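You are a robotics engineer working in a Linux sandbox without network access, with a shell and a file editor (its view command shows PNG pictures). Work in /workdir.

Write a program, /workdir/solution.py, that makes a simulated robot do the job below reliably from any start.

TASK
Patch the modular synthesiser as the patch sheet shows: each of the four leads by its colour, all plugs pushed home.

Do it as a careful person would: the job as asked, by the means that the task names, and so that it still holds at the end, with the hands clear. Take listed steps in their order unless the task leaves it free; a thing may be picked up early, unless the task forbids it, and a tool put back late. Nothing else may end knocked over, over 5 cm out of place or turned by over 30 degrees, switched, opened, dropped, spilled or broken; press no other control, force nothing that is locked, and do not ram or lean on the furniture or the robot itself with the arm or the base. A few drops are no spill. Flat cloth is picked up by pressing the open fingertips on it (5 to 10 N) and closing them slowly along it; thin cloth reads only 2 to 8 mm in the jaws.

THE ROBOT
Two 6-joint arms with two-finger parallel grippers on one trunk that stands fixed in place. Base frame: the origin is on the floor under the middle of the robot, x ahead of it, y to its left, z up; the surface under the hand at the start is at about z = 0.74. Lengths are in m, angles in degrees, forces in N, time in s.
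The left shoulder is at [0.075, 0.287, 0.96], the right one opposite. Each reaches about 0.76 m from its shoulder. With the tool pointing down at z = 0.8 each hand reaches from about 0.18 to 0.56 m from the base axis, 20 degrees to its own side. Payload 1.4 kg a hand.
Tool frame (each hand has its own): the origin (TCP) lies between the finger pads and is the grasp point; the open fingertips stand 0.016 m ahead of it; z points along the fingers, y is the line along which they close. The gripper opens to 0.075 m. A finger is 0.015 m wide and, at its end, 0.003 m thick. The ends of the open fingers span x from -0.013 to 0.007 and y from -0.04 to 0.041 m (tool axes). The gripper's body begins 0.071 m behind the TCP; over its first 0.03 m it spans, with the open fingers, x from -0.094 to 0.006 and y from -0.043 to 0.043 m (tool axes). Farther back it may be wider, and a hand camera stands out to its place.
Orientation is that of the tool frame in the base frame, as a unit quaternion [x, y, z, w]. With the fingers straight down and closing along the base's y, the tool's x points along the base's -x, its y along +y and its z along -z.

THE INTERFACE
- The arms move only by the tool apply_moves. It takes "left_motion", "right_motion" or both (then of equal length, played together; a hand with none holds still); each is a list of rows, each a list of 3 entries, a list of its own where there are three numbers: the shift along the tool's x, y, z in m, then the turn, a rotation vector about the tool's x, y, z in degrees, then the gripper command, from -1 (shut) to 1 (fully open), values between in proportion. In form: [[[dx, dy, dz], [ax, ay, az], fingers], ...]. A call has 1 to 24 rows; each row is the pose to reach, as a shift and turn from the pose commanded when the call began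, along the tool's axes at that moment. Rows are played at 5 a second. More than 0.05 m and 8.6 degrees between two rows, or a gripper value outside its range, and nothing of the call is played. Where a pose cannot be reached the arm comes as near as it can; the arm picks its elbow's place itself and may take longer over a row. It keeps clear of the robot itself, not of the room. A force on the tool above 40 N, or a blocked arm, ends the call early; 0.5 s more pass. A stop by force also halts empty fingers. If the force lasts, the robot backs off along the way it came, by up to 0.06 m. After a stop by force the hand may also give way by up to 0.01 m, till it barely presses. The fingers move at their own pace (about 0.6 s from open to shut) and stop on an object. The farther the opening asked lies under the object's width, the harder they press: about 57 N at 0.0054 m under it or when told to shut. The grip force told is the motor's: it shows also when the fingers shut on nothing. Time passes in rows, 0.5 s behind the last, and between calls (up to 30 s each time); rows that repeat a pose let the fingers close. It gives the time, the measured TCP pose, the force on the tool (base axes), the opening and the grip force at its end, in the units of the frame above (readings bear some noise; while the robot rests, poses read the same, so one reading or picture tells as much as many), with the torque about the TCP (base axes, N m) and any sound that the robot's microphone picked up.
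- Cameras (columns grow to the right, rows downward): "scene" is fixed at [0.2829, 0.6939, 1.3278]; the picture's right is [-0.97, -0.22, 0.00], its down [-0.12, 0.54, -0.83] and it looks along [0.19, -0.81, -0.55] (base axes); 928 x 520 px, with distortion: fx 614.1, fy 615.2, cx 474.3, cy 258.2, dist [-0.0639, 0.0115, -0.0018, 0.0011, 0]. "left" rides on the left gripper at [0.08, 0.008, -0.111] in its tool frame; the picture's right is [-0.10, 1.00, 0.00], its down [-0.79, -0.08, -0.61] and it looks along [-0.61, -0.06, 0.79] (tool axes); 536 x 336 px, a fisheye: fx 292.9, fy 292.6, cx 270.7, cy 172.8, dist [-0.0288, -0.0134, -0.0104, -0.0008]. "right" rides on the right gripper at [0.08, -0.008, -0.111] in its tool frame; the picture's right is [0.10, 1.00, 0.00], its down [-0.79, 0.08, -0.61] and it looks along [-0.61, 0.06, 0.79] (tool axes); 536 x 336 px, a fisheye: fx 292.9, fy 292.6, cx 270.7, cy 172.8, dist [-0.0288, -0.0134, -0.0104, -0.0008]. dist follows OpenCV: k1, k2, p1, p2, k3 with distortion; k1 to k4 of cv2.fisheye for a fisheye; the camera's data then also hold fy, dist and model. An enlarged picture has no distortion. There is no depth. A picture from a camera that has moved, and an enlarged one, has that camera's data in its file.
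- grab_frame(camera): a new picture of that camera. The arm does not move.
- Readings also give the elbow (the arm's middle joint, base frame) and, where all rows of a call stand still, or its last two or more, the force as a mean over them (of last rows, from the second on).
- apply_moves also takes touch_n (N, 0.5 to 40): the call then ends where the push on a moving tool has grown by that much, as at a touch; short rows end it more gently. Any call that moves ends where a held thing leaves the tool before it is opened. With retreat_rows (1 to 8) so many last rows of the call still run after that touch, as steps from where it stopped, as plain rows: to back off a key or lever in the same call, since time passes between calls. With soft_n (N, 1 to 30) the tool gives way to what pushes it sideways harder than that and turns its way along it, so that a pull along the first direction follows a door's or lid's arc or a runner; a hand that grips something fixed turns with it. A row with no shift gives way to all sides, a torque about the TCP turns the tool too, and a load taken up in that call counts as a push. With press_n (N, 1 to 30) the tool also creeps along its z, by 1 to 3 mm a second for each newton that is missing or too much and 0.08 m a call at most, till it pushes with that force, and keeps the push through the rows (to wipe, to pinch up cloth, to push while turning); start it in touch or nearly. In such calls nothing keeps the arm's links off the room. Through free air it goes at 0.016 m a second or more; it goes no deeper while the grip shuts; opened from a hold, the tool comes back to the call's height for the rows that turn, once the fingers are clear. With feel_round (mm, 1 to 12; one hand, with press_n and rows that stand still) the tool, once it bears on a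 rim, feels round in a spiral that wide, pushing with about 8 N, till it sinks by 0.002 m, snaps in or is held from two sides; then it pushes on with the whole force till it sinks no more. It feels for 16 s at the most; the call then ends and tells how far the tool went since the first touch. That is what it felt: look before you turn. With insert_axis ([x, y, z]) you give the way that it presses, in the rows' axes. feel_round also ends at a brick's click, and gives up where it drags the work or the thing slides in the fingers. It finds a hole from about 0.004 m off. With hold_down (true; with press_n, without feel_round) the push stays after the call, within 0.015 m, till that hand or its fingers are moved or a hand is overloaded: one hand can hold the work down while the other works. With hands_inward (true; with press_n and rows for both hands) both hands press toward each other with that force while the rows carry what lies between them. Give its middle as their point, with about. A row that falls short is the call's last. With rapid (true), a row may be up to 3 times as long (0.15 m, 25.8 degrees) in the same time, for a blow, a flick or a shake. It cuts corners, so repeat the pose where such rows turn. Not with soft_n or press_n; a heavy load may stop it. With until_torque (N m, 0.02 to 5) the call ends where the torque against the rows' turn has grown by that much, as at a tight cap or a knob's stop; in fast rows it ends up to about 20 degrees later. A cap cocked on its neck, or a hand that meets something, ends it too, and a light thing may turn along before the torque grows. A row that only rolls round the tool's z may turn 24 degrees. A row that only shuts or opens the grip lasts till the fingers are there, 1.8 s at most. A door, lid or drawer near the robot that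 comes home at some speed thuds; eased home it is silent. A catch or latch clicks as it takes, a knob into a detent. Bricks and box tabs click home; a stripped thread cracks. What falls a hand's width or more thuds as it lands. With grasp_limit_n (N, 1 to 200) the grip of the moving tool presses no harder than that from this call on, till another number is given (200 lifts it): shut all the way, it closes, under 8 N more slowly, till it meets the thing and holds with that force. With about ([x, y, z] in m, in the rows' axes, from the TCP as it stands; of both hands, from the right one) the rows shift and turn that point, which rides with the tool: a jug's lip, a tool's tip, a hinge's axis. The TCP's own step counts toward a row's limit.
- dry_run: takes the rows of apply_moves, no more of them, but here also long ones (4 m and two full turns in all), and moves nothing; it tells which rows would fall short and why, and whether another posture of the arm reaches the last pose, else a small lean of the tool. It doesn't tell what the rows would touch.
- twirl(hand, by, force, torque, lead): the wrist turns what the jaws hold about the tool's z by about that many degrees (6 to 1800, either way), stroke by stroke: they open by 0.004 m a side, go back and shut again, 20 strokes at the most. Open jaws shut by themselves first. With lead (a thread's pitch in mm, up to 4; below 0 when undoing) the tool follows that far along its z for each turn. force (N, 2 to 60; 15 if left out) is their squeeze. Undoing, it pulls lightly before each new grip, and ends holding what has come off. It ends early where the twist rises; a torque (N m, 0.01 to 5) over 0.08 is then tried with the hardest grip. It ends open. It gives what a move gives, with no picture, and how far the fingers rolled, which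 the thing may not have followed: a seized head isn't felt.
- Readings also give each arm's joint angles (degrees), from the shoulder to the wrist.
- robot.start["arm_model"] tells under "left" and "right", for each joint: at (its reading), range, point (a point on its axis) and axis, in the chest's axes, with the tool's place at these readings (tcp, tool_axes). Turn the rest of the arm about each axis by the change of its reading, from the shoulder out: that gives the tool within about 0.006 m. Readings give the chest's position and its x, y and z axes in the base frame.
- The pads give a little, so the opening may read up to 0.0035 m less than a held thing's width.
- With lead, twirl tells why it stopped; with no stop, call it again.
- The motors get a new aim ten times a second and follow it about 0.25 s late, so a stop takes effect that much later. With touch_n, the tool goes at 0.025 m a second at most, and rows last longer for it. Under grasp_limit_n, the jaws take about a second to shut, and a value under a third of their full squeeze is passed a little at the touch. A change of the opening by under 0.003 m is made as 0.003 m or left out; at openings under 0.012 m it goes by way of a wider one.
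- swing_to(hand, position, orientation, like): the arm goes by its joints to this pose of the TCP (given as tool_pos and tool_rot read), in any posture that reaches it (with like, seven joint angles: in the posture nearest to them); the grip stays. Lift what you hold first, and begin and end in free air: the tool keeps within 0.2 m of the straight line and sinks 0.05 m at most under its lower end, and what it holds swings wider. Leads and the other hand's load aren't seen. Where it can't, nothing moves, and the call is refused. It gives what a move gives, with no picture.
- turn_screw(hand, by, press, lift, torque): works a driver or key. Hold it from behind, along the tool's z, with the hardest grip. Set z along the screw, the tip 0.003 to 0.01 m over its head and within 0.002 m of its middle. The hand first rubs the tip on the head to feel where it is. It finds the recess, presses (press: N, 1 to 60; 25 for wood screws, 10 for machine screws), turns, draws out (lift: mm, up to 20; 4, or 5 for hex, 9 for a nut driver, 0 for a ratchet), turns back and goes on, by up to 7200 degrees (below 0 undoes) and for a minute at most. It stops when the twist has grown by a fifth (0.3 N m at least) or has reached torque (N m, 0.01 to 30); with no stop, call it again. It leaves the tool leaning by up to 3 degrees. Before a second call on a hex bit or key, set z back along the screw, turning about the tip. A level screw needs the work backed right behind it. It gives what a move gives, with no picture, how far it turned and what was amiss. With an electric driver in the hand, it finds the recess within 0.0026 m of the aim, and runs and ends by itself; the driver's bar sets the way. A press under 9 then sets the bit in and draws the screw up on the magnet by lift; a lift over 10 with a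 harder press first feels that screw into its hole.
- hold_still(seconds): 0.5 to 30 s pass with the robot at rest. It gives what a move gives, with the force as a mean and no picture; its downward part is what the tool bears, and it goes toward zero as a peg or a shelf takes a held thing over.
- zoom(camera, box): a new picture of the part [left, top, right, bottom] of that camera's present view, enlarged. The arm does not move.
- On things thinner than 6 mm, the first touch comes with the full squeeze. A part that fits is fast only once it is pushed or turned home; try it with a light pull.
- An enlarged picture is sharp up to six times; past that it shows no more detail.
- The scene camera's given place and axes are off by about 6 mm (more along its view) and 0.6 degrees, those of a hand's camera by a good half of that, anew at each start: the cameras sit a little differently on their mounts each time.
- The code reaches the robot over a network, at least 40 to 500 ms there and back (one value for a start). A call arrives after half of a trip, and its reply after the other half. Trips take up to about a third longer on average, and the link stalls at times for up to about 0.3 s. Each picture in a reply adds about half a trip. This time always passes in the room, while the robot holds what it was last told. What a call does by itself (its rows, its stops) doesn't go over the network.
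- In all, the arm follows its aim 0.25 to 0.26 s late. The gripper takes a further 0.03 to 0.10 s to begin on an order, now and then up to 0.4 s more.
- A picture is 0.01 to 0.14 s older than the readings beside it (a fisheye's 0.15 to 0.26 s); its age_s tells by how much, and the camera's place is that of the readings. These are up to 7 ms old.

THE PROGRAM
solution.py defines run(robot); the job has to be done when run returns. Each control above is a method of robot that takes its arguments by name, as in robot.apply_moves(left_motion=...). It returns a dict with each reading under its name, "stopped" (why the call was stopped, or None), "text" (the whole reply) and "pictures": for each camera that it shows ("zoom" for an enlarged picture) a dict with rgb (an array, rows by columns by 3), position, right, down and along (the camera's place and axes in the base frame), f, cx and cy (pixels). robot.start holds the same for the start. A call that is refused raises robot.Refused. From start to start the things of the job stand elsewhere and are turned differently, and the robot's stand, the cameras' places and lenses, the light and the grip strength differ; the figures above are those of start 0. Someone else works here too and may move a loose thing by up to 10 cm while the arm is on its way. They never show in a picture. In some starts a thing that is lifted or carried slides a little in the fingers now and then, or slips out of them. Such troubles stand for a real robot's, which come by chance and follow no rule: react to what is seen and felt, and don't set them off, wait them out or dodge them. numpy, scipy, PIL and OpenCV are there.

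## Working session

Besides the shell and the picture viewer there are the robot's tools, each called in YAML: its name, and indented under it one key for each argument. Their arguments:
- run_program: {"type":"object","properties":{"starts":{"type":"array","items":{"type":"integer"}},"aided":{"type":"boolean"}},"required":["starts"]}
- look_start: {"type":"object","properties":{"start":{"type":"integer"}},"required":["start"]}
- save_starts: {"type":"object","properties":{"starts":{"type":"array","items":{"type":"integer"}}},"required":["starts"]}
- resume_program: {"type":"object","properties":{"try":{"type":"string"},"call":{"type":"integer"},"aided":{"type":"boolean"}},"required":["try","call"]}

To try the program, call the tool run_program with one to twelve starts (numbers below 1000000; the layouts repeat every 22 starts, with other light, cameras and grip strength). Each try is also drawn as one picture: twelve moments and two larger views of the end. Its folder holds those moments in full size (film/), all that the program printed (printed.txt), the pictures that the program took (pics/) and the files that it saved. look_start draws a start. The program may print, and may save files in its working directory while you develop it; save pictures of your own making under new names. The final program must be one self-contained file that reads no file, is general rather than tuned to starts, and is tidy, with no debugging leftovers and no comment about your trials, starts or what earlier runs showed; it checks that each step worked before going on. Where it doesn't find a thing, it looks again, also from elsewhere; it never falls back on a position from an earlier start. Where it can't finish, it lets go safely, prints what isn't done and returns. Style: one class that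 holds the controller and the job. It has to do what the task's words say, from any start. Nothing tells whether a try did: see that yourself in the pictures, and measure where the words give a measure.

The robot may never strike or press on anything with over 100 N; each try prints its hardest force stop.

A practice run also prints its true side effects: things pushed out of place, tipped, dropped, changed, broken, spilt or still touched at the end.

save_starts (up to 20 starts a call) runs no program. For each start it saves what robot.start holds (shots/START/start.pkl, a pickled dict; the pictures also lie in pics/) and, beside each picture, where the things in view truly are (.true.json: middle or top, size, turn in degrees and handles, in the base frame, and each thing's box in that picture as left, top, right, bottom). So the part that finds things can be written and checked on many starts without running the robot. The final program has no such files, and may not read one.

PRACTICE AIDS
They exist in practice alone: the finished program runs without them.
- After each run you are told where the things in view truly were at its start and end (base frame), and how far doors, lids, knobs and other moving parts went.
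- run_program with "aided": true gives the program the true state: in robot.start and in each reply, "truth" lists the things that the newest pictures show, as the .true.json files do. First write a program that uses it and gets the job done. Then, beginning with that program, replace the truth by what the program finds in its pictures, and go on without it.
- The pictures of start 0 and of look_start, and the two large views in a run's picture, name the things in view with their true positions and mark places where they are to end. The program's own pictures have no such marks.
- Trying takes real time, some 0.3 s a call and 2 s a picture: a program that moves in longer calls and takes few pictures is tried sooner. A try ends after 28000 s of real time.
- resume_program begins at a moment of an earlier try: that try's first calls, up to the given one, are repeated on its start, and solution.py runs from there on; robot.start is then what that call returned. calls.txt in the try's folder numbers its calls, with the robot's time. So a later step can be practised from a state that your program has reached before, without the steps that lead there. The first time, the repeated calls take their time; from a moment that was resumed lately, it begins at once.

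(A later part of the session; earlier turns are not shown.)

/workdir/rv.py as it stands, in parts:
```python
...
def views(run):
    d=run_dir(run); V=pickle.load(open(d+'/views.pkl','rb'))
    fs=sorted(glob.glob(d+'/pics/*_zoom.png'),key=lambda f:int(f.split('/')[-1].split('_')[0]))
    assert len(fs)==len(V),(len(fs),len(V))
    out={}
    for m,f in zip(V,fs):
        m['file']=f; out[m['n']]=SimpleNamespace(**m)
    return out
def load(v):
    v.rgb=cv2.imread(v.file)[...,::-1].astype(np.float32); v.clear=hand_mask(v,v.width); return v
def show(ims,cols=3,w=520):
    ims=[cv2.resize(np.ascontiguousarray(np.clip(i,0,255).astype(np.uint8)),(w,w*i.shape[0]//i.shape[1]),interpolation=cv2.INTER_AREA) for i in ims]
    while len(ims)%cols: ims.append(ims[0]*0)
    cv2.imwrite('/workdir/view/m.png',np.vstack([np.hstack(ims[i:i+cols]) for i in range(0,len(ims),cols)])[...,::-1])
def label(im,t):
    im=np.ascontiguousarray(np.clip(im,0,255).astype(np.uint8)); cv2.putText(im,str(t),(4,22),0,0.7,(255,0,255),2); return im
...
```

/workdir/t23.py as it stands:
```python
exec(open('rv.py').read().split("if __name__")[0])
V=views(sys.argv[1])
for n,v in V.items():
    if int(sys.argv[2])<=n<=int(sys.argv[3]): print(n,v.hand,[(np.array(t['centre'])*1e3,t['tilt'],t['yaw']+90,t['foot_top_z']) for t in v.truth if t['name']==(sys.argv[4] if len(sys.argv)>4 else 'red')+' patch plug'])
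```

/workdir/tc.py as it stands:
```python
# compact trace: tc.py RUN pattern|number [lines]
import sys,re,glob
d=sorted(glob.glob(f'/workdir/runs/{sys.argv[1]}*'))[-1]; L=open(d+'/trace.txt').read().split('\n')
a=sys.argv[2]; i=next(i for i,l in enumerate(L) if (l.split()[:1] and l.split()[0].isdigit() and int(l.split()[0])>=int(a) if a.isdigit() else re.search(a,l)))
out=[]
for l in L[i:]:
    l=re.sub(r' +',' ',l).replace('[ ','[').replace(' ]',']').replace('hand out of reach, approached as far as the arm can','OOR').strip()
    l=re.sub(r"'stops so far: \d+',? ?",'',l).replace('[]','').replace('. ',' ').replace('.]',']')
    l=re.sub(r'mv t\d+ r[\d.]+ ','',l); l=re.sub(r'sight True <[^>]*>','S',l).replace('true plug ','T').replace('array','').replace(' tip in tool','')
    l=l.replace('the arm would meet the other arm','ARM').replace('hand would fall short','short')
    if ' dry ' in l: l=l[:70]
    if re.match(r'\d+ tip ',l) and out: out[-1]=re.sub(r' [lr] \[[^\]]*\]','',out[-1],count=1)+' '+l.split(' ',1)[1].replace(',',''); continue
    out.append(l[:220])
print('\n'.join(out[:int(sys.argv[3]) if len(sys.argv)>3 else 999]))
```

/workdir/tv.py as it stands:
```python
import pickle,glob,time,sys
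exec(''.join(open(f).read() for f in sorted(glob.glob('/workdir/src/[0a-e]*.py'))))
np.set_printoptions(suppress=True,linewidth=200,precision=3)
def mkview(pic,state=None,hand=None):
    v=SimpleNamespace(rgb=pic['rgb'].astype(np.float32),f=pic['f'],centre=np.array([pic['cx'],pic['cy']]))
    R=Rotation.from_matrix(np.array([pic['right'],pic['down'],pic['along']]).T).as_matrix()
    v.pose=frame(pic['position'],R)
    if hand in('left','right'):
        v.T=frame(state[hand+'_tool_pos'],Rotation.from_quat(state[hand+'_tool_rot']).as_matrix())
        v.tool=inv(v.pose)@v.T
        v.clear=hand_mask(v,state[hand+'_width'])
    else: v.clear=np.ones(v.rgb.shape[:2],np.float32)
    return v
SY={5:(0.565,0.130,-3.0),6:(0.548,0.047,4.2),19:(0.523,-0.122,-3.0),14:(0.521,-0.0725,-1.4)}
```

run_program:
  starts: [101,102,104,105,106,107,108,109]
  aided: true

```text
start 101: the program ran to its end; ended at 192 s after 155 calls; force stops 0; side effects: ms blue lead a is still touched; picture: runs/019_start101/film.png
truly, at the start (base frame, m): red synthesiser lead middle [0.456, 0.112, 0.743]; red patch plug middle [0.366, 0.14, 0.745], turned -94.0 degrees; red patch plug middle [0.363, 0.096, 0.745], turned -94.0 degrees; yellow synthesiser lead middle [0.514, -0.3, 0.743]; yellow patch plug middle [0.42, -0.3, 0.745], turned -77.0 degrees; yellow patch plug middle [0.43, -0.342, 0.745], turned -77.0 degrees; green synthesiser lead middle [0.484, 0.191, 0.742]; green patch plug middle [0.428, 0.235, 0.745], turned -104.0 degrees; green patch plug middle [0.417, 0.192, 0.745], turned -104.0 degrees; blue synthesiser lead middle [0.463, -0.117, 0.743]; blue patch plug middle [0.372, -0.096, 0.745], turned -90.0 degrees; blue patch plug middle [0.372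, -0.14, 0.745], turned -90.0 degrees; filter knob middle [0.571, 0.097, 0.805], turned to 0.0 degrees (shut -135.0, open 135.0); oscillator knob middle [0.571, 0.157, 0.805], turned to 0.0 degrees (shut -135.0, open 135.0); wave knob middle [0.571, 0.037, 0.805], turned to 0.0 degrees (shut -135.0, open 135.0); modular synthesiser middle [0.549, 0.037, 0.77], turned -90.0 degrees
truly, at the end (base frame, m): red synthesiser lead middle [0.526, 0.156, 0.898]; red patch plug middle [0.54, 0.188, 0.808], turned -140.0 degrees; red patch plug middle [0.526, 0.129, 0.808], turned -59.0 degrees; yellow synthesiser lead middle [0.514, -0.3, 0.743]; yellow patch plug middle [0.42, -0.3, 0.745], turned -77.0 degrees; yellow patch plug middle [0.43, -0.342, 0.745], turned -77.0 degrees; green synthesiser lead middle [0.484, 0.211, 0.742]; green patch plug middle [0.426, 0.237, 0.745], turned -90.0 degrees; green patch plug middle [0.413, 0.201, 0.745], turned -90.0 degrees; blue synthesiser lead middle [0.382, 0.018, 0.742]; blue patch plug middle [0.265, 0.114, 0.746], turned -78.0 degrees; blue patch plug middle [0.442, -0.121, 0.746], turned -13.0 degrees; modular synthesiser middle [0.521, 0.053, 0.77], turned -103.0 degrees; wave knob middle [0.542, 0.048, 0.805], turned to 0.0 degrees (shut -135.0, open 135.0); filter knob middle [0.556, 0.107, 0.805], turned to 0.0 degrees (shut -135.0, open 135.0); envelope knob middle [0.528, -0.01, 0.805], turned to 0.0 degrees (shut -135.0, open 135.0)
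truly, parts that move: filter knob turns from -135 (shut) to 135 (open) degrees: 0 at the start, 0 to 0 on the way, 0 at the end; oscillator knob turns from -135 (shut) to 135 (open) degrees: 0 at the start, 0 to 0 on the way, 0 at the end; wave knob turns from -135 (shut) to 135 (open) degrees: 0 at the start, 0 to 0 on the way, 0 at the end; amplifier knob turns from -135 (shut) to 135 (open) degrees: 0 at the start, 0 to 0 on the way, 0 at the end; envelope knob turns from -135 (shut) to 135 (open) degrees: 0 at the start, 0 to 0 on the way, 0 at the end
The blue lead: the left hand did not get where it was sent.
FAILED RuntimeError('the left hand did not get where it was sent')
calls 155 real 362

start 102: the program ran to its end; ended at 2012 s after 1794 calls; force stops 0; side effects: none; picture: runs/019_start102/film.png
truly, at the start (base frame, m): red synthesiser lead middle [0.482, 0.02, 0.742]; red patch plug middle [0.398, 0.062, 0.745], turned -103.0 degrees; red patch plug middle [0.388, 0.019, 0.745], turned -103.0 degrees; yellow synthesiser lead middle [0.377, -0.285, 0.743]; yellow patch plug middle [0.29, -0.251, 0.745], turned -98.0 degrees; yellow patch plug middle [0.283, -0.294, 0.745], turned -98.0 degrees; green synthesiser lead middle [0.388, 0.121, 0.743]; green patch plug middle [0.331, 0.196, 0.745], turned -129.0 degrees; green patch plug middle [0.304, 0.162, 0.745], turned -129.0 degrees; blue synthesiser lead middle [0.422, -0.144, 0.743]; blue patch plug middle [0.328, -0.138, 0.745], turned -80.0 degrees; blue patch plug middle [0.336, -0.182, 0.745], turned -80.0 degrees; amplifier knob middle [0.54, -0.192, 0.805], turned to -0.0 degrees (shut -135.0, open 135.0); envelope knob middle [0.541, -0.132, 0.805], turned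 to -0.0 degrees (shut -135.0, open 135.0); oscillator knob middle [0.546, 0.047, 0.805], turned to -0.0 degrees (shut -135.0, open 135.0); wave knob middle [0.543, -0.073, 0.805], turned to -0.0 degrees (shut -135.0, open 135.0)
truly, at the end (base frame, m): red synthesiser lead middle [0.308, 0.015, 0.747]; red patch plug middle [0.357, -0.047, 0.746], turned 175.0 degrees; red patch plug middle [0.276, -0.001, 0.748], turned -110.0 degrees; yellow synthesiser lead middle [0.381, 0.034, 0.743]; yellow patch plug middle [0.297, 0.079, 0.745], turned -61.0 degrees; yellow patch plug middle [0.301, -0.023, 0.745], turned -113.0 degrees; green synthesiser lead middle [0.47, -0.155, 0.891]; green patch plug middle [0.507, -0.146, 0.808], turned -95.0 degrees; green patch plug middle [0.473, -0.191, 0.808], turned -95.0 degrees; blue synthesiser lead middle [0.505, -0.1, 0.891]; blue patch plug middle [0.51, -0.027, 0.808], turned -103.0 degrees; blue patch plug middle [0.506, -0.177, 0.808], turned -58.0 degrees; oscillator knob middle [0.546, 0.047, 0.805], turned to 0.0 degrees (shut -135.0, open 135.0); amplifier knob middle [0.54, -0.192, 0.805], turned to 0.0 degrees (shut -135.0, open 135.0); filter knob middle [0.544, -0.012, 0.805], turned to 0.0 degrees (shut -135.0, open 135.0); envelope knob middle [0.541, -0.132, 0.805], turned to 0.0 degrees (shut -135.0, open 135.0)
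truly, parts that move: amplifier knob turns from -135 (shut) to 135 (open) degrees: -0 at the start, -0 to -0 on the way, 0 at the end; envelope knob turns from -135 (shut) to 135 (open) degrees: -0 at the start, -0 to -0 on the way, 0 at the end; oscillator knob turns from -135 (shut) to 135 (open) degrees: -0 at the start, -0 to -0 on the way, 0 at the end; wave knob turns from -135 (shut) to 135 (open) degrees: -0 at the start, -0 to -0 on the way, 0 at the end; filter knob turns from -135 (shut) to 135 (open) degrees: -0 at the start, -0 to -0 on the way, 0 at the end
The red lead: the left hand got no hold of a red plug.
The red lead: the left hand got no hold of a red plug.
The red lead: the left hand got no hold of a red plug.
The red lead: the left hand got no hold of a red plug.
The blue lead: the left hand got no hold of a blue plug.
The blue lead: the left hand got no hold of a blue plug.
The yellow lead: a yellow plug does not go into its jack.
The yellow lead: a yellow plug is not to be seen on the table.
The yellow lead: a yellow plug is not to be seen on the table.
The yellow lead: a yellow plug is not to be seen on the table.
calls 1794 real 3567

start 104: the program ran to its end; ended at 740 s after 617 calls; force stops 0; side effects: none; picture: runs/019_start104/film.png
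truly, at the start (base frame, m): red synthesiser lead middle [0.439, 0.041, 0.743]; red patch plug middle [0.354, 0.081, 0.745], turned -102.0 degrees; red patch plug middle [0.345, 0.038, 0.745], turned -102.0 degrees; yellow synthesiser lead middle [0.49, -0.265, 0.743]; yellow patch plug middle [0.399, -0.239, 0.745], turned -92.0 degrees; yellow patch plug middle [0.397, -0.283, 0.745], turned -92.0 degrees; green synthesiser lead middle [0.397, 0.251, 0.743]; green patch plug middle [0.303, 0.25, 0.745], turned -75.0 degrees; green patch plug middle [0.314, 0.207, 0.745], turned -75.0 degrees; blue synthesiser lead middle [0.467, -0.136, 0.743]; blue patch plug middle [0.381, -0.095, 0.745], turned -103.0 degrees; blue patch plug middle [0.375, -0.138, 0.745], turned -102.0 degrees; oscillator knob middle [0.565, 0.143, 0.805], turned to -0.0 degrees (shut -135.0, open 135.0); envelope knob middle [0.589, -0.035, 0.805], turned to -0.0 degrees (shut -135.0, open 135.0); amplifier knob middle [0.597, -0.094, 0.805], turned to -0.0 degrees (shut -135.0, open 135.0); filter knob middle [0.573, 0.084, 0.805], turned to -0.0 degrees (shut -135.0, open 135.0)
truly, at the end (base frame, m): red synthesiser lead middle [0.537, 0.121, 0.899]; red patch plug middle [0.53, 0.154, 0.808], turned -84.0 degrees; red patch plug middle [0.538, 0.094, 0.808], turned -57.0 degrees; yellow synthesiser lead middle [0.514, 0.051, 0.897]; yellow patch plug middle [0.507, 0.075, 0.808], turned -113.0 degrees; yellow patch plug middle [0.546, 0.035, 0.808], turned -51.0 degrees; green synthesiser lead middle [0.546, -0.081, 0.899]; green patch plug middle [0.557, -0.054, 0.808], turned -92.0 degrees; green patch plug middle [0.531, -0.103, 0.808], turned -68.0 degrees; blue synthesiser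 lead middle [0.554, -0.008, 0.892]; blue patch plug middle [0.542, 0.065, 0.808], turned -86.0 degrees; blue patch plug middle [0.561, -0.084, 0.808], turned -68.0 degrees; oscillator knob middle [0.566, 0.143, 0.805], turned to 0.0 degrees (shut -135.0, open 135.0); filter knob middle [0.573, 0.084, 0.805], turned to 0.0 degrees (shut -135.0, open 135.0); wave knob middle [0.581, 0.024, 0.805], turned to 0.0 degrees (shut -135.0, open 135.0); modular synthesiser middle [0.559, 0.022, 0.77], turned -82.0 degrees
truly, parts that move: oscillator knob turns from -135 (shut) to 135 (open) degrees: -0 at the start, -0 to -0 on the way, 0 at the end; envelope knob turns from -135 (shut) to 135 (open) degrees: -0 at the start, -0 to -0 on the way, 0 at the end; amplifier knob turns from -135 (shut) to 135 (open) degrees: -0 at the start, -0 to -0 on the way, 0 at the end; filter knob turns from -135 (shut) to 135 (open) degrees: -0 at the start, -0 to -0 on the way, 0 at the end; wave knob turns from -135 (shut) to 135 (open) degrees: -0 at the start, -0 to -0 on the way, 0 at the end
The blue lead: row 6 steps farther than a row can; nothing moved.
The yellow lead: row 6 steps farther than a row can; nothing moved.
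calls 617 real 1242

start 105: the program ran to its end; ended at 311 s after 220 calls; force stops 1, the hardest at 40 N; side effects: none; picture: runs/019_start105/film.png
truly, at the start (base frame, m): red synthesiser lead middle [0.4, -0.034, 0.743]; red patch plug middle [0.313, 0.002, 0.745], turned -99.0 degrees; red patch plug middle [0.307, -0.042, 0.745], turned -99.0 degrees; yellow synthesiser lead middle [0.418, -0.269, 0.743]; yellow patch plug middle [0.334, -0.226, 0.745], turned -104.0 degrees; yellow patch plug middle [0.324, -0.268, 0.745], turned -104.0 degrees; green synthesiser lead middle [0.331, 0.064, 0.743]; green patch plug middle [0.241, 0.093, 0.745], turned -94.0 degrees; green patch plug middle [0.238, 0.049, 0.745], turned -94.0 degrees; blue synthesiser lead middle [0.473, -0.179, 0.743]; blue patch plug middle [0.395, -0.135, 0.745], turned -114.0 degrees; blue patch plug middle [0.377, -0.175, 0.745], turned -114.0 degrees; amplifier knob middle [0.541, -0.207, 0.805], turned to 0.0 degrees (shut -135.0, open 135.0); envelope knob middle [0.548, -0.147, 0.805], turned to 0.0 degrees (shut -135.0, open 135.0); oscillator knob middle [0.566, 0.032, 0.805], turned to 0.0 degrees (shut -135.0, open 135.0); filter knob middle [0.56, -0.028, 0.805], turned to 0.0 degrees (shut -135.0, open 135.0)
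truly, at the end (base frame, m): red synthesiser lead middle [0.53, 0.023, 0.899]; red patch plug middle [0.534, 0.051, 0.808], turned -96.0 degrees; red patch plug middle [0.528, -0.009, 0.808], turned -94.0 degrees; yellow synthesiser lead middle [0.418, -0.269, 0.743]; yellow patch plug middle [0.334, -0.226, 0.745], turned -104.0 degrees; yellow patch plug middle [0.324, -0.268, 0.745], turned -104.0 degrees; green synthesiser lead middle [0.33, 0.065, 0.743]; green patch plug middle [0.241, 0.093, 0.745], turned -93.0 degrees; green patch plug middle [0.237, 0.049, 0.745], turned -93.0 degrees; blue synthesiser lead middle [0.473, -0.179, 0.743]; blue patch plug middle [0.395, -0.135, 0.745], turned -114.0 degrees; blue patch plug middle [0.377, -0.175, 0.745], turned -114.0 degrees; modular synthesiser middle [0.532, -0.085, 0.77], turned -96.0 degrees; envelope knob middle [0.548, -0.147, 0.805], turned to 0.0 degrees (shut -135.0, open 135.0); wave knob middle [0.554, -0.087, 0.805], turned to 0.0 degrees (shut -135.0, open 135.0); amplifier knob middle [0.541, -0.207, 0.805], turned to 0.0 degrees (shut -135.0, open 135.0)
truly, parts that move: amplifier knob turns from -135 (shut) to 135 (open) degrees: 0 at the start, 0 to 0 on the way, 0 at the end; envelope knob turns from -135 (shut) to 135 (open) degrees: 0 at the start, 0 to 0 on the way, 0 at the end; oscillator knob turns from -135 (shut) to 135 (open) degrees: 0 at the start, 0 to 0 on the way, 0 at the end; filter knob turns from -135 (shut) to 135 (open) degrees: 0 at the start, 0 to 0 on the way, 0 at the end; wave knob turns from -135 (shut) to 135 (open) degrees: 0 at the start, 0 to 0 on the way, 0 at the end
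The blue lead: the left hand did not get where it was sent.
FAILED RuntimeError('the left hand did not get where it was sent')
calls 220 real 411

start 106: the program ran to its end; ended at 453 s after 404 calls; force stops 0; side effects: ms blue lead a is still touched; picture: runs/019_start106/film.png
truly, at the start (base frame, m): red synthesiser lead middle [0.47, 0.147, 0.742]; red patch plug middle [0.381, 0.118, 0.745], turned -59.0 degrees; red patch plug middle [0.404, 0.079, 0.746], turned -57.0 degrees; yellow synthesiser lead middle [0.347, -0.202, 0.743]; yellow patch plug middle [0.255, -0.18, 0.745], turned -90.0 degrees; yellow patch plug middle [0.255, -0.224, 0.745], turned -90.0 degrees; green synthesiser lead middle [0.448, 0.204, 0.745]; green patch plug middle [0.391, 0.278, 0.745], turned -127.0 degrees; green patch plug middle [0.357, 0.235, 0.745], turned -122.0 degrees; blue synthesiser lead middle [0.429, -0.127, 0.743]; blue patch plug middle [0.354, -0.072, 0.745], turned -113.0 degrees; blue patch plug middle [0.337, -0.112, 0.745], turned -113.0 degrees; oscillator knob middle [0.54, 0.113, 0.805], turned to -0.0 degrees (shut -135.0, open 135.0); filter knob middle [0.54, 0.053, 0.805], turned to -0.0 degrees (shut -135.0, open 135.0); amplifier knob middle [0.543, -0.127, 0.805], turned to -0.0 degrees (shut -135.0, open 135.0); envelope knob middle [0.542, -0.067, 0.805], turned to -0.0 degrees (shut -135.0, open 135.0)
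truly, at the end (base frame, m): red synthesiser lead middle [0.47, 0.147, 0.742]; red patch plug middle [0.381, 0.118, 0.745], turned -58.0 degrees; red patch plug middle [0.405, 0.079, 0.746], turned -56.0 degrees; yellow synthesiser lead middle [0.346, -0.216, 0.743]; yellow patch plug middle [0.257, -0.181, 0.745], turned -98.0 degrees; yellow patch plug middle [0.254, -0.225, 0.745], turned -98.0 degrees; green synthesiser lead middle [0.457, 0.232, 0.743]; green patch plug middle [0.383, 0.285, 0.745], turned -110.0 degrees; green patch plug middle [0.359, 0.238, 0.745], turned -105.0 degrees; blue synthesiser lead middle [0.352, 0.002, 0.742]; blue patch plug middle [0.257, 0.114, 0.746], turned -79.0 degrees; blue patch plug middle [0.39, -0.149, 0.745], turned -17.0 degrees; modular synthesiser middle [0.482, 0.02, 0.77], turned -107.0 degrees; wave knob middle [0.503, 0.013, 0.805], turned to -0.0 degrees (shut -135.0, open 135.0); filter knob middle [0.521, 0.07, 0.805], turned to -0.0 degrees (shut -135.0, open 135.0); amplifier knob middle [0.467, -0.101, 0.805], turned to -0.0 degrees (shut -135.0, open 135.0)
truly, parts that move: oscillator knob turns from -135 (shut) to 135 (open) degrees: -0 at the start, -0 to -0 on the way, -0 at the end; filter knob turns from -135 (shut) to 135 (open) degrees: -0 at the start, -0 to -0 on the way, -0 at the end; amplifier knob turns from -135 (shut) to 135 (open) degrees: -0 at the start, -0 to -0 on the way, -0 at the end; envelope knob turns from -135 (shut) to 135 (open) degrees: -0 at the start, -0 to -0 on the way, -0 at the end; wave knob turns from -135 (shut) to 135 (open) degrees: -0 at the start, -0 to -0 on the way, -0 at the end
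The red lead: the right hand got no hold of a red plug.
The red lead: the right hand got no hold of a red plug.
The red lead: the right hand got no hold of a red plug.
The red lead: the right hand got no hold of a red plug.
The blue lead: the left hand did not get where it was sent.
FAILED RuntimeError('the left hand did not get where it was sent')
calls 404 real 452

start 107: the program ran to its end; ended at 890 s after 885 calls; force stops 0; side effects: none; picture: runs/019_start107/film.png
truly, at the start (base frame, m): red synthesiser lead middle [0.428, -0.061, 0.743]; red patch plug middle [0.335, -0.074, 0.745], turned -69.0 degrees; red patch plug middle [0.351, -0.115, 0.746], turned -69.0 degrees; yellow synthesiser lead middle [0.337, -0.23, 0.743]; yellow patch plug middle [0.249, -0.262, 0.745], turned -56.0 degrees; yellow patch plug middle [0.273, -0.299, 0.745], turned -57.0 degrees; green synthesiser lead middle [0.339, 0.062, 0.743]; green patch plug middle [0.279, 0.135, 0.745], turned -126.0 degrees; green patch plug middle [0.253, 0.099, 0.745], turned -126.0 degrees; blue synthesiser lead middle [0.338, -0.133, 0.743]; blue patch plug middle [0.245, -0.135, 0.745], turned -75.0 degrees; blue patch plug middle [0.256, -0.178, 0.745], turned -75.0 degrees; amplifier knob middle [0.539, -0.243, 0.805], turned to -0.0 degrees (shut -135.0, open 135.0); envelope knob middle [0.542, -0.183, 0.805], turned to -0.0 degrees (shut -135.0, open 135.0); oscillator knob middle [0.551, -0.003, 0.805], turned to -0.0 degrees (shut -135.0, open 135.0); wave knob middle [0.545, -0.123, 0.805], turned to -0.0 degrees (shut -135.0, open 135.0)
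truly, at the end (base frame, m): red synthesiser lead middle [0.519, -0.017, 0.899]; red patch plug middle [0.518, 0.014, 0.808], turned -115.0 degrees; red patch plug middle [0.515, -0.046, 0.808], turned -91.0 degrees; yellow synthesiser lead middle [0.494, -0.084, 0.899]; yellow patch plug middle [0.482, -0.059, 0.808], turned -113.0 degrees; yellow patch plug middle [0.512, -0.106, 0.808], turned -90.0 degrees; green synthesiser lead middle [0.486, -0.216, 0.898]; green patch plug middle [0.508, -0.196, 0.808], turned -112.0 degrees; green patch plug middle [0.473, -0.239, 0.808], turned -79.0 degrees; blue synthesiser lead middle [0.515, -0.152, 0.891]; blue patch plug middle [0.514, -0.076, 0.808], turned -116.0 degrees; blue patch plug middle [0.506, -0.226, 0.808], turned -102.0 degrees; amplifier knob middle [0.539, -0.243, 0.805], turned to 0.0 degrees (shut -135.0, open 135.0); oscillator knob middle [0.551, -0.003, 0.805], turned to 0.0 degrees (shut -135.0, open 135.0); envelope knob middle [0.542, -0.183, 0.805], turned to 0.0 degrees (shut -135.0, open 135.0); filter knob middle [0.548, -0.063, 0.805], turned to 0.0 degrees (shut -135.0, open 135.0)
truly, parts that move: amplifier knob turns from -135 (shut) to 135 (open) degrees: -0 at the start, -0 to -0 on the way, 0 at the end; envelope knob turns from -135 (shut) to 135 (open) degrees: -0 at the start, -0 to -0 on the way, 0 at the end; oscillator knob turns from -135 (shut) to 135 (open) degrees: -0 at the start, -0 to -0 on the way, 0 at the end; wave knob turns from -135 (shut) to 135 (open) degrees: -0 at the start, -0 to -0 on the way, 0 at the end; filter knob turns from -135 (shut) to 135 (open) degrees: -0 at the start, -0 to -0 on the way, 0 at the end
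The yellow lead: the left hand got no hold of a yellow plug.
The yellow lead: the left hand got no hold of a yellow plug.
The yellow lead: the left hand got no hold of a yellow plug.
calls 885 real 1344

start 108: the program ran to its end; ended at 2333 s after 2405 calls; force stops 0; side effects: ms green lead a is still touched; ms green lead b is still touched; picture: runs/019_start108/film.png
truly, at the start (base frame, m): red synthesiser lead middle [0.336, 0.17, 0.743]; red patch plug middle [0.244, 0.192, 0.745], turned -90.0 degrees; red patch plug middle [0.244, 0.148, 0.745], turned -90.0 degrees; yellow synthesiser lead middle [0.418, -0.188, 0.743]; yellow patch plug middle [0.338, -0.138, 0.745], turned -109.0 degrees; yellow patch plug middle [0.324, -0.18, 0.745], turned -109.0 degrees; green synthesiser lead middle [0.398, 0.282, 0.743]; green patch plug middle [0.305, 0.273, 0.745], turned -71.0 degrees; green patch plug middle [0.319, 0.232, 0.745], turned -71.0 degrees; blue synthesiser lead middle [0.338, 0.036, 0.743]; blue patch plug middle [0.247, 0.056, 0.745], turned -89.0 degrees; blue patch plug middle [0.248, 0.012, 0.745], turned -89.0 degrees; amplifier knob middle [0.54, -0.052, 0.805], turned to -0.0 degrees (shut -135.0, open 135.0); oscillator knob middle [0.539, 0.188, 0.805], turned to -0.0 degrees (shut -135.0, open 135.0); envelope knob middle [0.54, 0.008, 0.805], turned to -0.0 degrees (shut -135.0, open 135.0); filter knob middle [0.539, 0.128, 0.805], turned to -0.0 degrees (shut -135.0, open 135.0)
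truly, at the end (base frame, m): red synthesiser lead middle [0.331, 0.073, 0.743]; red patch plug middle [0.251, 0.082, 0.746], turned -42.0 degrees; red patch plug middle [0.246, 0.057, 0.745], turned -117.0 degrees; yellow synthesiser lead middle [0.395, -0.004, 0.744]; yellow patch plug middle [0.294, 0.008, 0.745], turned -82.0 degrees; yellow patch plug middle [0.328, -0.081, 0.745], turned -56.0 degrees; green synthesiser lead middle [0.49, -0.075, 0.883]; green patch plug middle [0.459, 0.023, 0.851], turned -105.0 degrees; green patch plug middle [0.431, -0.148, 0.869], turned -46.0 degrees; blue synthesiser lead middle [0.382, 0.002, 0.744]; blue patch plug middle [0.289, 0.05, 0.746], turned -93.0 degrees; blue patch plug middle [0.303, -0.075, 0.745], turned -61.0 degrees; envelope knob middle [0.54, 0.008, 0.805], turned to 0.0 degrees (shut -135.0, open 135.0); wave knob middle [0.539, 0.068, 0.805], turned to 0.0 degrees (shut -135.0, open 135.0); modular synthesiser middle [0.517, 0.068, 0.77], turned -90.0 degrees; amplifier knob middle [0.54, -0.052, 0.805], turned to 0.0 degrees (shut -135.0, open 135.0)
truly, parts that move: amplifier knob turns from -135 (shut) to 135 (open) degrees: -0 at the start, -0 to -0 on the way, 0 at the end; oscillator knob turns from -135 (shut) to 135 (open) degrees: -0 at the start, -0 to -0 on the way, -0 at the end; envelope knob turns from -135 (shut) to 135 (open) degrees: -0 at the start, -0 to -0 on the way, 0 at the end; filter knob turns from -135 (shut) to 135 (open) degrees: -0 at the start, -0 to -0 on the way, -0 at the end; wave knob turns from -135 (shut) to 135 (open) degrees: -0 at the start, -0 to -0 on the way, 0 at the end
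The red lead: the left hand got no hold of a red plug.
The red lead: the left hand got no hold of a red plug.
The red lead: the left hand got no hold of a red plug.
The red lead: the left hand got no hold of a red plug.
The blue lead: the left hand got no hold of a blue plug.
The blue lead: the left hand got no hold of a blue plug.
The blue lead: the right hand got no hold of a blue plug.
The blue lead: the right hand got no hold of a blue plug.
The yellow lead: the left hand got no hold of a yellow plug.
The yellow lead: the left hand got no hold of a yellow plug.
The yellow lead: the left hand got no hold of a yellow plug.
The yellow lead: the left hand got no hold of a yellow plug.
The green lead: the left hand did not get where it was sent.
FAILED RuntimeError('the left hand did not get where it was sent')
calls 2405 real 3509

start 109: the program ran to its end; ended at 1211 s after 835 calls; force stops 0; side effects: none; picture: runs/019_start109/film.png
truly, at the start (base frame, m): red synthesiser lead middle [0.372, 0.075, 0.743]; red patch plug middle [0.279, 0.062, 0.745], turned -69.0 degrees; red patch plug middle [0.295, 0.021, 0.745], turned -69.0 degrees; yellow synthesiser lead middle [0.444, -0.306, 0.743]; yellow patch plug middle [0.366, -0.254, 0.745], turned -110.0 degrees; yellow patch plug middle [0.351, -0.295, 0.745], turned -110.0 degrees; green synthesiser lead middle [0.427, 0.186, 0.743]; green patch plug middle [0.338, 0.212, 0.745], turned -96.0 degrees; green patch plug middle [0.333, 0.168, 0.745], turned -96.0 degrees; blue synthesiser lead middle [0.359, -0.073, 0.743]; blue patch plug middle [0.266, -0.068, 0.745], turned -80.0 degrees; blue patch plug middle [0.273, -0.111, 0.745], turned -80.0 degrees; amplifier knob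 middle [0.55, -0.102, 0.805], turned to -0.0 degrees (shut -135.0, open 135.0); envelope knob middle [0.545, -0.042, 0.805], turned to -0.0 degrees (shut -135.0, open 135.0); oscillator knob middle [0.53, 0.138, 0.805], turned to -0.0 degrees (shut -135.0, open 135.0); wave knob middle [0.54, 0.018, 0.805], turned to -0.0 degrees (shut -135.0, open 135.0)
truly, at the end (base frame, m): red synthesiser lead middle [0.503, 0.119, 0.899]; red patch plug middle [0.495, 0.15, 0.808], turned -86.0 degrees; red patch plug middle [0.5, 0.09, 0.808], turned -64.0 degrees; yellow synthesiser lead middle [0.487, 0.051, 0.899]; yellow patch plug middle [0.469, 0.072, 0.808], turned -112.0 degrees; yellow patch plug middle [0.505, 0.03, 0.808], turned -82.0 degrees; green synthesiser lead middle [0.427, 0.186, 0.743]; green patch plug middle [0.338, 0.212, 0.745], turned -96.0 degrees; green patch plug middle [0.333, 0.168, 0.745], turned -96.0 degrees; blue synthesiser lead middle [0.506, -0.015, 0.891]; blue patch plug middle [0.502, 0.06, 0.808], turned -108.0 degrees; blue patch plug middle [0.515, -0.09, 0.808], turned -65.0 degrees; oscillator knob middle [0.53, 0.138, 0.805], turned to 0.0 degrees (shut -135.0, open 135.0); amplifier knob middle [0.55, -0.102, 0.805], turned to 0.0 degrees (shut -135.0, open 135.0); filter knob middle [0.535, 0.078, 0.805], turned to 0.0 degrees (shut -135.0, open 135.0); envelope knob middle [0.545, -0.042, 0.805], turned to 0.0 degrees (shut -135.0, open 135.0)
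truly, parts that move: amplifier knob turns from -135 (shut) to 135 (open) degrees: -0 at the start, -0 to -0 on the way, 0 at the end; envelope knob turns from -135 (shut) to 135 (open) degrees: -0 at the start, -0 to -0 on the way, 0 at the end; oscillator knob turns from -135 (shut) to 135 (open) degrees: -0 at the start, -0 to -0 on the way, 0 at the end; wave knob turns from -135 (shut) to 135 (open) degrees: -0 at the start, -0 to -0 on the way, 0 at the end; filter knob turns from -135 (shut) to 135 (open) degrees: -0 at the start, -0 to -0 on the way, 0 at the end
The green lead: the right hand got no hold of a green plug.
The green lead: the right hand got no hold of a green plug.
The green lead: the right hand got no hold of a green plug.
The green lead: the right hand got no hold of a green plug.
calls 835 real 1495
```

```bash
cd /workdir; python sm.py 019 | cut -c1-260 | awk '{k=substr($0,1,2); if (k==p && k!="01") {c++} else c=0; p=k; if (c<1) print}' | sed 's/take_plug RuntimeError//; s/hand got no hold of a/nohold/'
```

```text
019_start101
 R@19 rC g lC g | r@71 t2 h1 e0 n2 16/0 ok| l@100 t1 h1 e0 n6 19/2.0 ok g0.0 
 B@133 lC  [150 set_down RuntimeError('the left hand did not get where it was sent')] 
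019_start102
 R@19 rC g! rC g lC g! lC g! lC g! lC g! lC g! lC g! lC g! lC g!  [205 ('the left nohold red plug')] 
 B@683 lC g! lC g! lC g! lC g! lC g! lC g! lC g! lC g!  [836 ('the left nohold blue plug')] 
 Y@1161 rC lP rC g! rC! rC! rC! rC! rC g | r@1289 STOP@1292  STOP@1296  [1402 seat RuntimeError('a yellow plug does not go into its jack')] 
 G@1578 lC rP! rC g! rC g! rC g! rC g! rC g lC g | l@1728 t6 h1 e0 n1 12/0 ok g2.9 | r@1758 t3 h1 e0 n1 12/0 ok g0.3 
019_start104
 R@19 rC g lC g | r@69 t1 h1 e0 n1 12/0 ok| l@93 t1 h1 e0 n2 16/0 ok
 B@120 lC g rC g!  [177 play Refused('row 6 steps farther than a row can; nothing moved')] 
 Y@279 rC lP rC g!  [344 play Refused('row 6 steps farther than a row can; nothing moved')] 
 G@478 lC rP lC g | l@538 t3 h1 e0 n3 19/0.0 ok g0.1 | r@572 t2 h1 e0 n14 22/3.5 ok g0.0 
019_start105
 R@19 lC g rC g | l@72 t2 h1 e0 n8 19/-2.0 ok| r@105 t1 h1 e0 n2 16/0 ok g1.8 
 B@134 lC! lC! lC! lC! lC! lC! lC! lC STOP@217  STOP@218  [218 pick RuntimeError('the left hand did not get where it was sent')]  STOP@220 
019_start106
 R@19 rC! rC! rC! rC! rC! rC! rC! rC!  [101 ('the right nohold red plug')] 
 B@382 lC  [399 set_down RuntimeError('the left hand did not get where it was sent')] 
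019_start107
 R@19 lC g rC g | l@65 t1 h1 e0 n3 19/0.0 ok g0.0 | r@99 t3 h1 e0 n3 19/0.0 ok g-0.0 
 B@131 lC! lC! lC! lC! lC g! lP rC g! rC g | l@259 t2 h1 e0 n3 19/0.0 ok| r@289 t2 h1 e0 n3 19/0.0 ok g-0.1 
 Y@319 rC lP! lP! lP! lP! lP! lP! lP!  [404 ('the left nohold yellow plug')] 
 G@719 rC g lC g! lC g | l@807 t7 h1 e0 n7 19/0.0 ok g0.3 | r@842 t2 h1 e0 n14 22/3.5 ok g0.2 
019_start108
 R@19 rC g lC g! lC g! lC g! lC g! lC g! lC g! lC g! lC g!  [197 ('the left nohold red plug')] 
 B@710 rC g lC! lC! lC! lC! lC! lC! lC! lC!  [1000 ('the left nohold blue plug')] 
 Y@1512 lC g! lC g! lC g! lC g! lC g! lC g! lC g! lC g!  [1664 ('the left nohold yellow plug')] 
 G@2140 lC rP lC g! lC g! lC g | l@2240 t19 h1 e8 n34 29/-3.5 NO t19 h2 e0 n34 29/-3.5 NO t19 h3 e0 n34 29/-3.5 NO [2403 aim RuntimeError('the left hand did not get where it was sent')] 
019_start109
 R@19 rC g! rP lC g | r@89 t0 h1 e0 n2 16/0 ok| l@118 t4 h1 e0 n2 16/0 ok g0.1 
 B@143 lC g rC g | l@196 t1 h1 e0 n2 16/0 ok g0.0 | r@229 t7 h1 e0 n3 19/0.0 ok
 Y@259 rC lP rC g | r@323 t5 h3 e0 n2 16/0 ok g2.7 | l@395 t1 h1 e0 n4 19/2.0 ok g0.2 
 G@426 rC! rC! rC! rC! rC! rC! rC! rC!  [521 ('the right nohold green plug')] 
```

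```bash
cd /workdir && sed -i "s/    l=re.sub(r\"'stops so far: \\\\d+',? ?\",'',l)/    l=re.sub(r\"'stops so far: [^']*',? ?\",'',l)/" tc.py; python tc.py 019_start101 136 26 | cut -c1-130; python t23.py 019_start101 133 155 blue | cut -c1-200
```

```text
136 < survey [[<[354.4 -76.2 746] h-11>,<[352.8 -143.6 745.4] h-1>],arr]
136 > take_plug left blue [[<[354.4 -76.2 746] h-11>,<[352.8 -143.6 745.4] h-1>],arr]
137 8 r [316.9 -336.2 967.6] [-6 -1.3 0] F[-3.3 0.6 -1.1] w74.7 g0
137 > pick left blue <[354.4 -76.2 746] h-11> carrying_grasp
139 11 l [375.5 -70.8 799.9] [-8.5 -1.9 -1.2] F[1.8 -0.3 -0.9] w59.8 g0
140 plug_near <[353.8 -81.4 748.4] h-11> err [-8.4 -8.4 3.6] -1 tilt 1.2 true 0
142 5 l [372.5 -71.5 769.4] [-8.8 -2.6 -0.7] F[1.3 -2.6 -0.6] w29.8 g0
143 plug_near <[353.6 -81.4 749.8] h-11> err [-8.6 -8.4 4.8] -1 tilt -0.1 true 0
145 3 l [372.1 -75.9 760.1] [-8.8 -2 -1] F[0.4 0.6 -0.1] w29.8 g0
145 > shut_on left blue <[353.6 -81.4 749.8] h-11>
146 4 l [372.5 -77.7 760.1] [-8.5 -1.8 -1.4] F[1.5 -1 1] w9.3 g58
147 inspect True [27.5 0.1 10.6] axis -0.5 -0.1
147 < shut_on True
147 < pick True
147 > free_spot left arr
147 < free_spot <[280 80 745.1] h15>
147 > set_down left <[280 80 745.1] h15>
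148 2 r [316.7 -348.1 968.8] [-5.8 -1 -0.1] F[-0.8 1 -0.4] w74.7 g0
149 14 l [313.8 73 769.1] [17.8 1.3 -4.6] F[2.1 -2 0.6] w9.3 g58
150 3 l [311.1 74.3 768.6] [17.9 0.3 -4.2] F[4.5 -3.4 -0.3] w9.3 g58
150 ! set_down RuntimeError('the left hand did not get where it was sent')
150 ! take_plug RuntimeError('the left hand did not get where it was sent')
150 ! take_lead RuntimeError('the left hand did not get where it was sent')
150 > lay_down
151 9 l [329.7 57 868.5] [18.3 1 -5.4] F[5.8 -4.9 -6.3] w9.3 g57 r [316.8 -348.2 968.8] [-5.8 -1 -0.1] F[-0.6 0.5 -0.8] w74.7 g0
152 3 l [309 73.3 883.5] [17.6 -0.4 -3.4] F[3 -4.3 -6.6] w9.3 g58
135 left [(array([372., -75., 745.]), 90, -10.0, [0.74, 0.751]), (array([ 372., -140.,  745.]), 90, 0.0, [0.74, 0.751])]
136 right [(array([372., -75., 745.]), 90, -10.0, [0.74, 0.751]), (array([ 372., -140.,  745.]), 90, 0.0, [0.74, 0.751])]
140 left [(array([372., -75., 745.]), 90, -10.0, [0.74, 0.751]), (array([ 372., -140.,  745.]), 90, 0.0, [0.74, 0.751])]
143 left [(array([372., -75., 745.]), 90, -10.0, [0.74, 0.751]), (array([ 372., -140.,  745.]), 90, 0.0, [0.74, 0.751])]
147 left [(array([372., -78., 745.]), 90, -9.0, [0.74, 0.751]), (array([ 372., -140.,  745.]), 90, 0.0, [0.74, 0.751])]
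```

View /workdir/runs/019_start101/film.png

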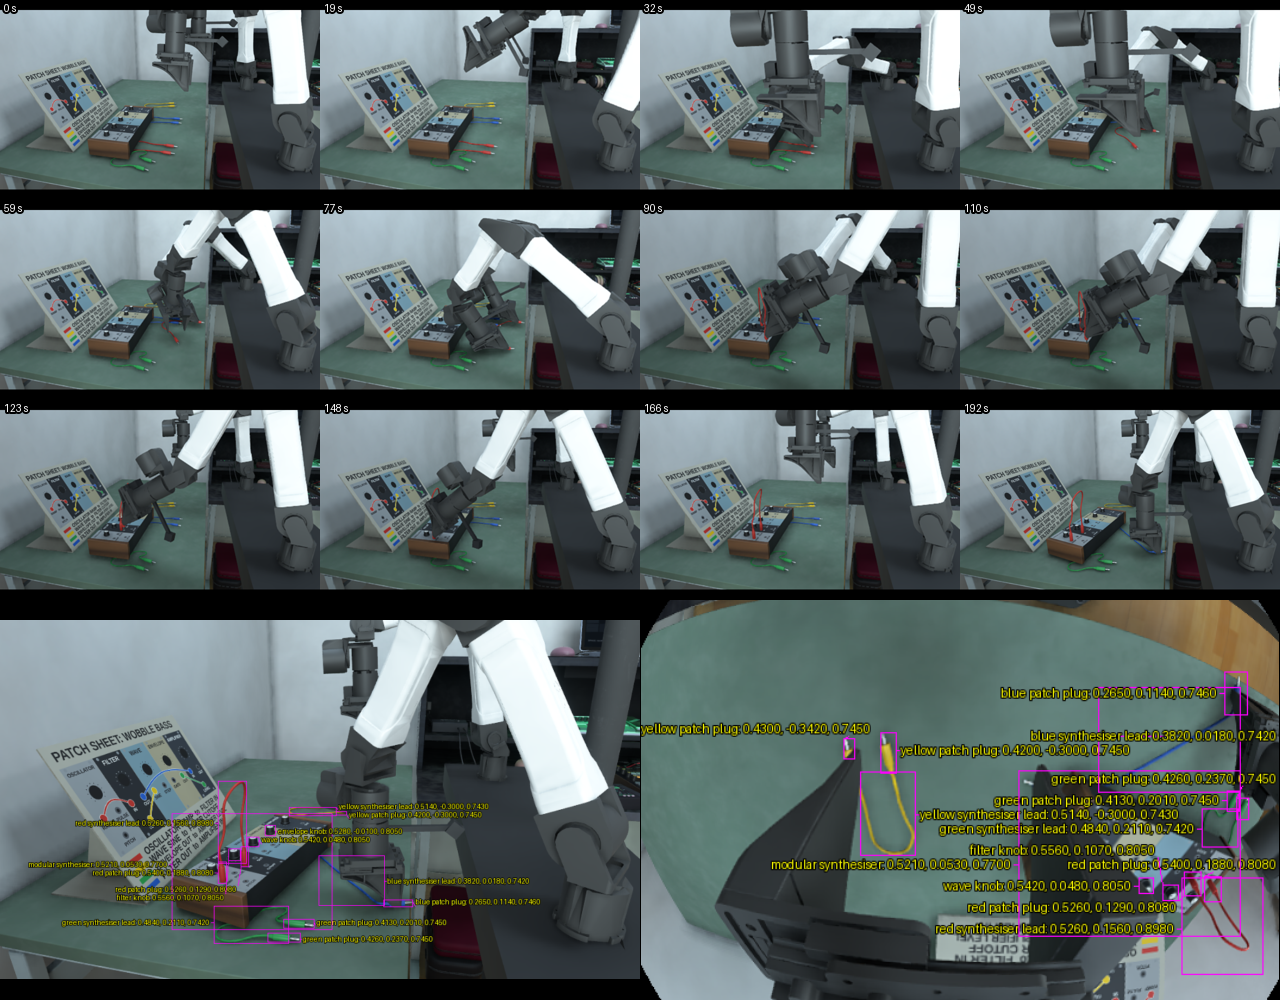

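```bash
cd /workdir && ls runs/019_start101 runs/019_start101/film | tr '\n' ' '; ls runs/019_start101/pics | head -30 | tr '\n' ' '; python - <<'EOF'
exec(open('rv.py').read().split("if __name__")[0])
ims=[]
for run,ns in (('019_start101',(8,12,14,136)),('019_start106',(8,12,14,385))):
    V=views(run); R={n:v for n,v in V.items() if v.hand=='right'}
    for n in ns:
        n=min(R,key=lambda k:abs(k-n)); v=load(V[n]); ims.append(label(v.rgb,n))
show(ims,4,480)
EOF
```

```text
runs/019_start101: calls.txt film film.png lag.pkl pics printed.txt solution.py states.pkl trace.txt views.pkl  runs/019_start101/film: 00_0s.png 01_19s.png 02_32s.png 03_49s.png 04_59s.png 05_77s.png 06_90s.png 07_110s.png 08_123s.png 09_148s.png 10_166s.png 11_192s.png 000_left.json 000_left.png 000_right.json 000_right.png 000_scene.json 000_scene.png 002_zoom.json 002_zoom.png 003_zoom.json 003_zoom.png 005_zoom.json 005_zoom.png 008_zoom.json 008_zoom.png 009_zoom.json 009_zoom.png 011_zoom.json 011_zoom.png 012_zoom.json 012_zoom.png 015_zoom.json 015_zoom.png 016_zoom.json 016_zoom.png 018_zoom.json 018_zoom.png 019_zoom.json 019_zoom.png 022_zoom.json 022_zoom.png 
```

View /workdir/view/m.png

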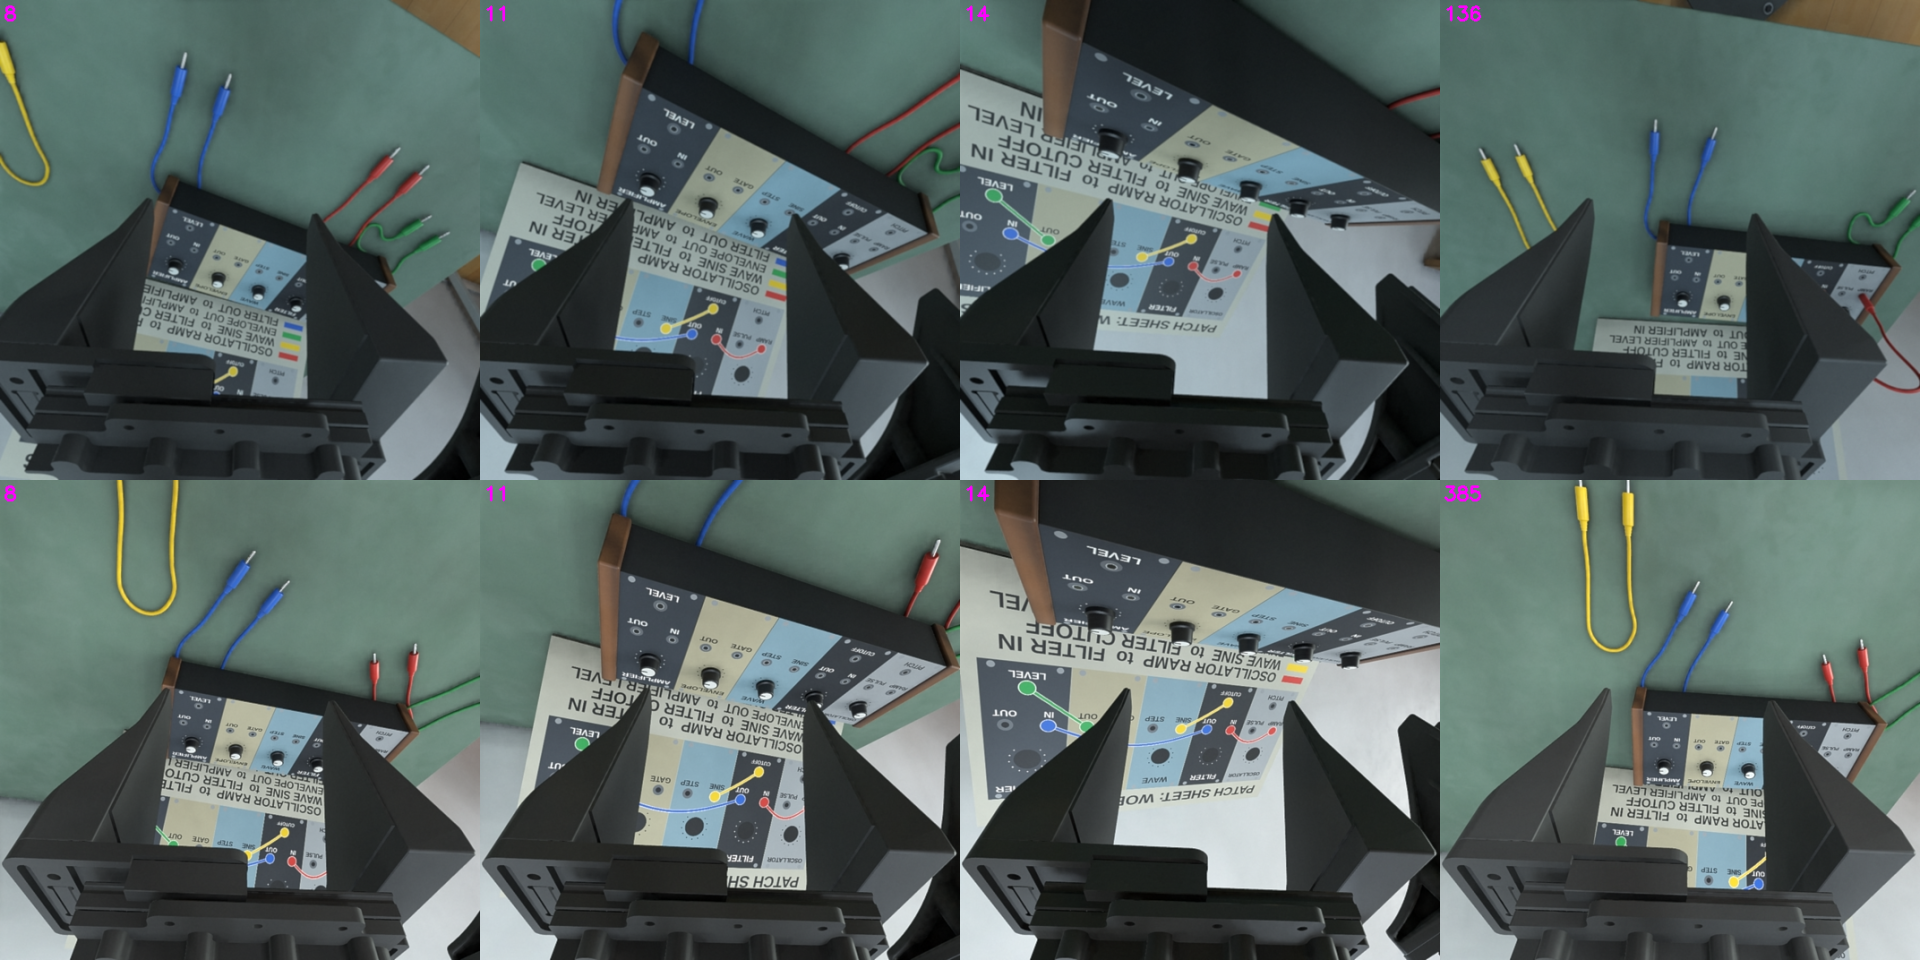

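```bash
cd /workdir && python - <<'EOF'
import json,glob,numpy as np
np.set_printoptions(suppress=True,precision=0)
for s in range(22):
    T={}
    for f in glob.glob(f'shots/{s}/pics/*.true.json'):
        d=json.load(open(f)); d=d if isinstance(d,list) else d.get('things',d)
        for t in d:
            c=t.get('centre') or t.get('middle'); T[(t['name'],tuple(c))]=t
    K={k[0]:np.array(k[1]) for k in T if 'knob' in k[0]}
    ys={'oscillator knob':.12,'filter knob':.06,'wave knob':0,'envelope knob':-.06,'amplifier knob':-.12}
    A=np.array([[1,ys[k]] for k in K]); sol=np.linalg.lstsq(A,np.array(list(K.values()))[:,:2],rcond=None)[0]
    ey=sol[1]/np.linalg.norm(sol[1]); ex=np.array([ey[1],-ey[0]]); c0=sol[0]-0.0225*ex
    out=''
    for col in ('red','blue','yellow','green'):
        P=[t for k,t in T.items() if k[0]==col+' patch plug']
        if len(P)!=2: out+=' %s?'%col; continue
        m=np.mean([t['centre'][:2] for t in P],0); h=np.radians(np.mean([t['yaw'] for t in P])+90); u=np.array([np.cos(h),np.sin(h)]); v=np.array([-u[1],u[0]])
        for sy in (1,-1):
            f=c0-0.05*ex+sy*0.138*ey-m
            if abs(f@v)<0.045 and f@u<0.19: out+=' %s foot(along %.0f, side %.0f)'%(col,f@u*1e3,f@v*1e3)
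    print(s,'front %.0f'%((c0[0]-0.069)*1e3),out)
EOF
python - <<'EOF'
import cv2,numpy as np,json
ims=[]
for s,box in ((13,None),(18,None)):
    im=cv2.imread(f'/workdir/shots/{s}/pics/'+sorted(__import__('os').listdir(f'/workdir/shots/{s}/pics'))[0].split('_')[0]+'_scene.png')
a=cv2.imread('/workdir/runs/019_start101/film/11_192s.png'); b=cv2.imread('/workdir/runs/019_start106/film/'+sorted(__import__('os').listdir('/workdir/runs/019_start106/film'))[-1]); print(a.shape,b.shape)
cv2.imwrite('/workdir/view/m.png',np.hstack([cv2.resize(x,(960,600)) for x in (a,b)]))
EOF
```

```text
0 front 479  red foot(along 170, side 31)
1 front 462  red foot(along 103, side 17)
2 front 461 
3 front 468 
4 front 490  green foot(along 180, side -22)
5 front 496  green foot(along 183, side 1)
6 front 478  red foot(along 90, side -23) yellow foot(along 185, side 26)
7 front 490  blue foot(along 165, side -44) green foot(along 111, side 17)
8 front 483  blue foot(along 159, side -42) yellow foot(along 80, side -44)
9 front 474 
10 front 489  yellow foot(along 165, side -10)
11 front 472  green foot(along 72, side -23)
12 front 498  red foot(along 112, side 45) green foot(along 118, side -23)
13 front 480  blue foot(along 127, side 17) green foot(along 83, side -19)
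14 front 451  red foot(along 73, side 44)
15 front 484  red foot(along 181, side -18)
16 front 490  blue foot(along 147, side 27)
17 front 463  blue foot(along 99, side -23)
18 front 450  red foot(along 80, side -13) blue foot(along 136, side -1)
19 front 454 
20 front 448 
21 front 449  green foot(along 124, side -28)
(400, 640, 3) (400, 640, 3)
```

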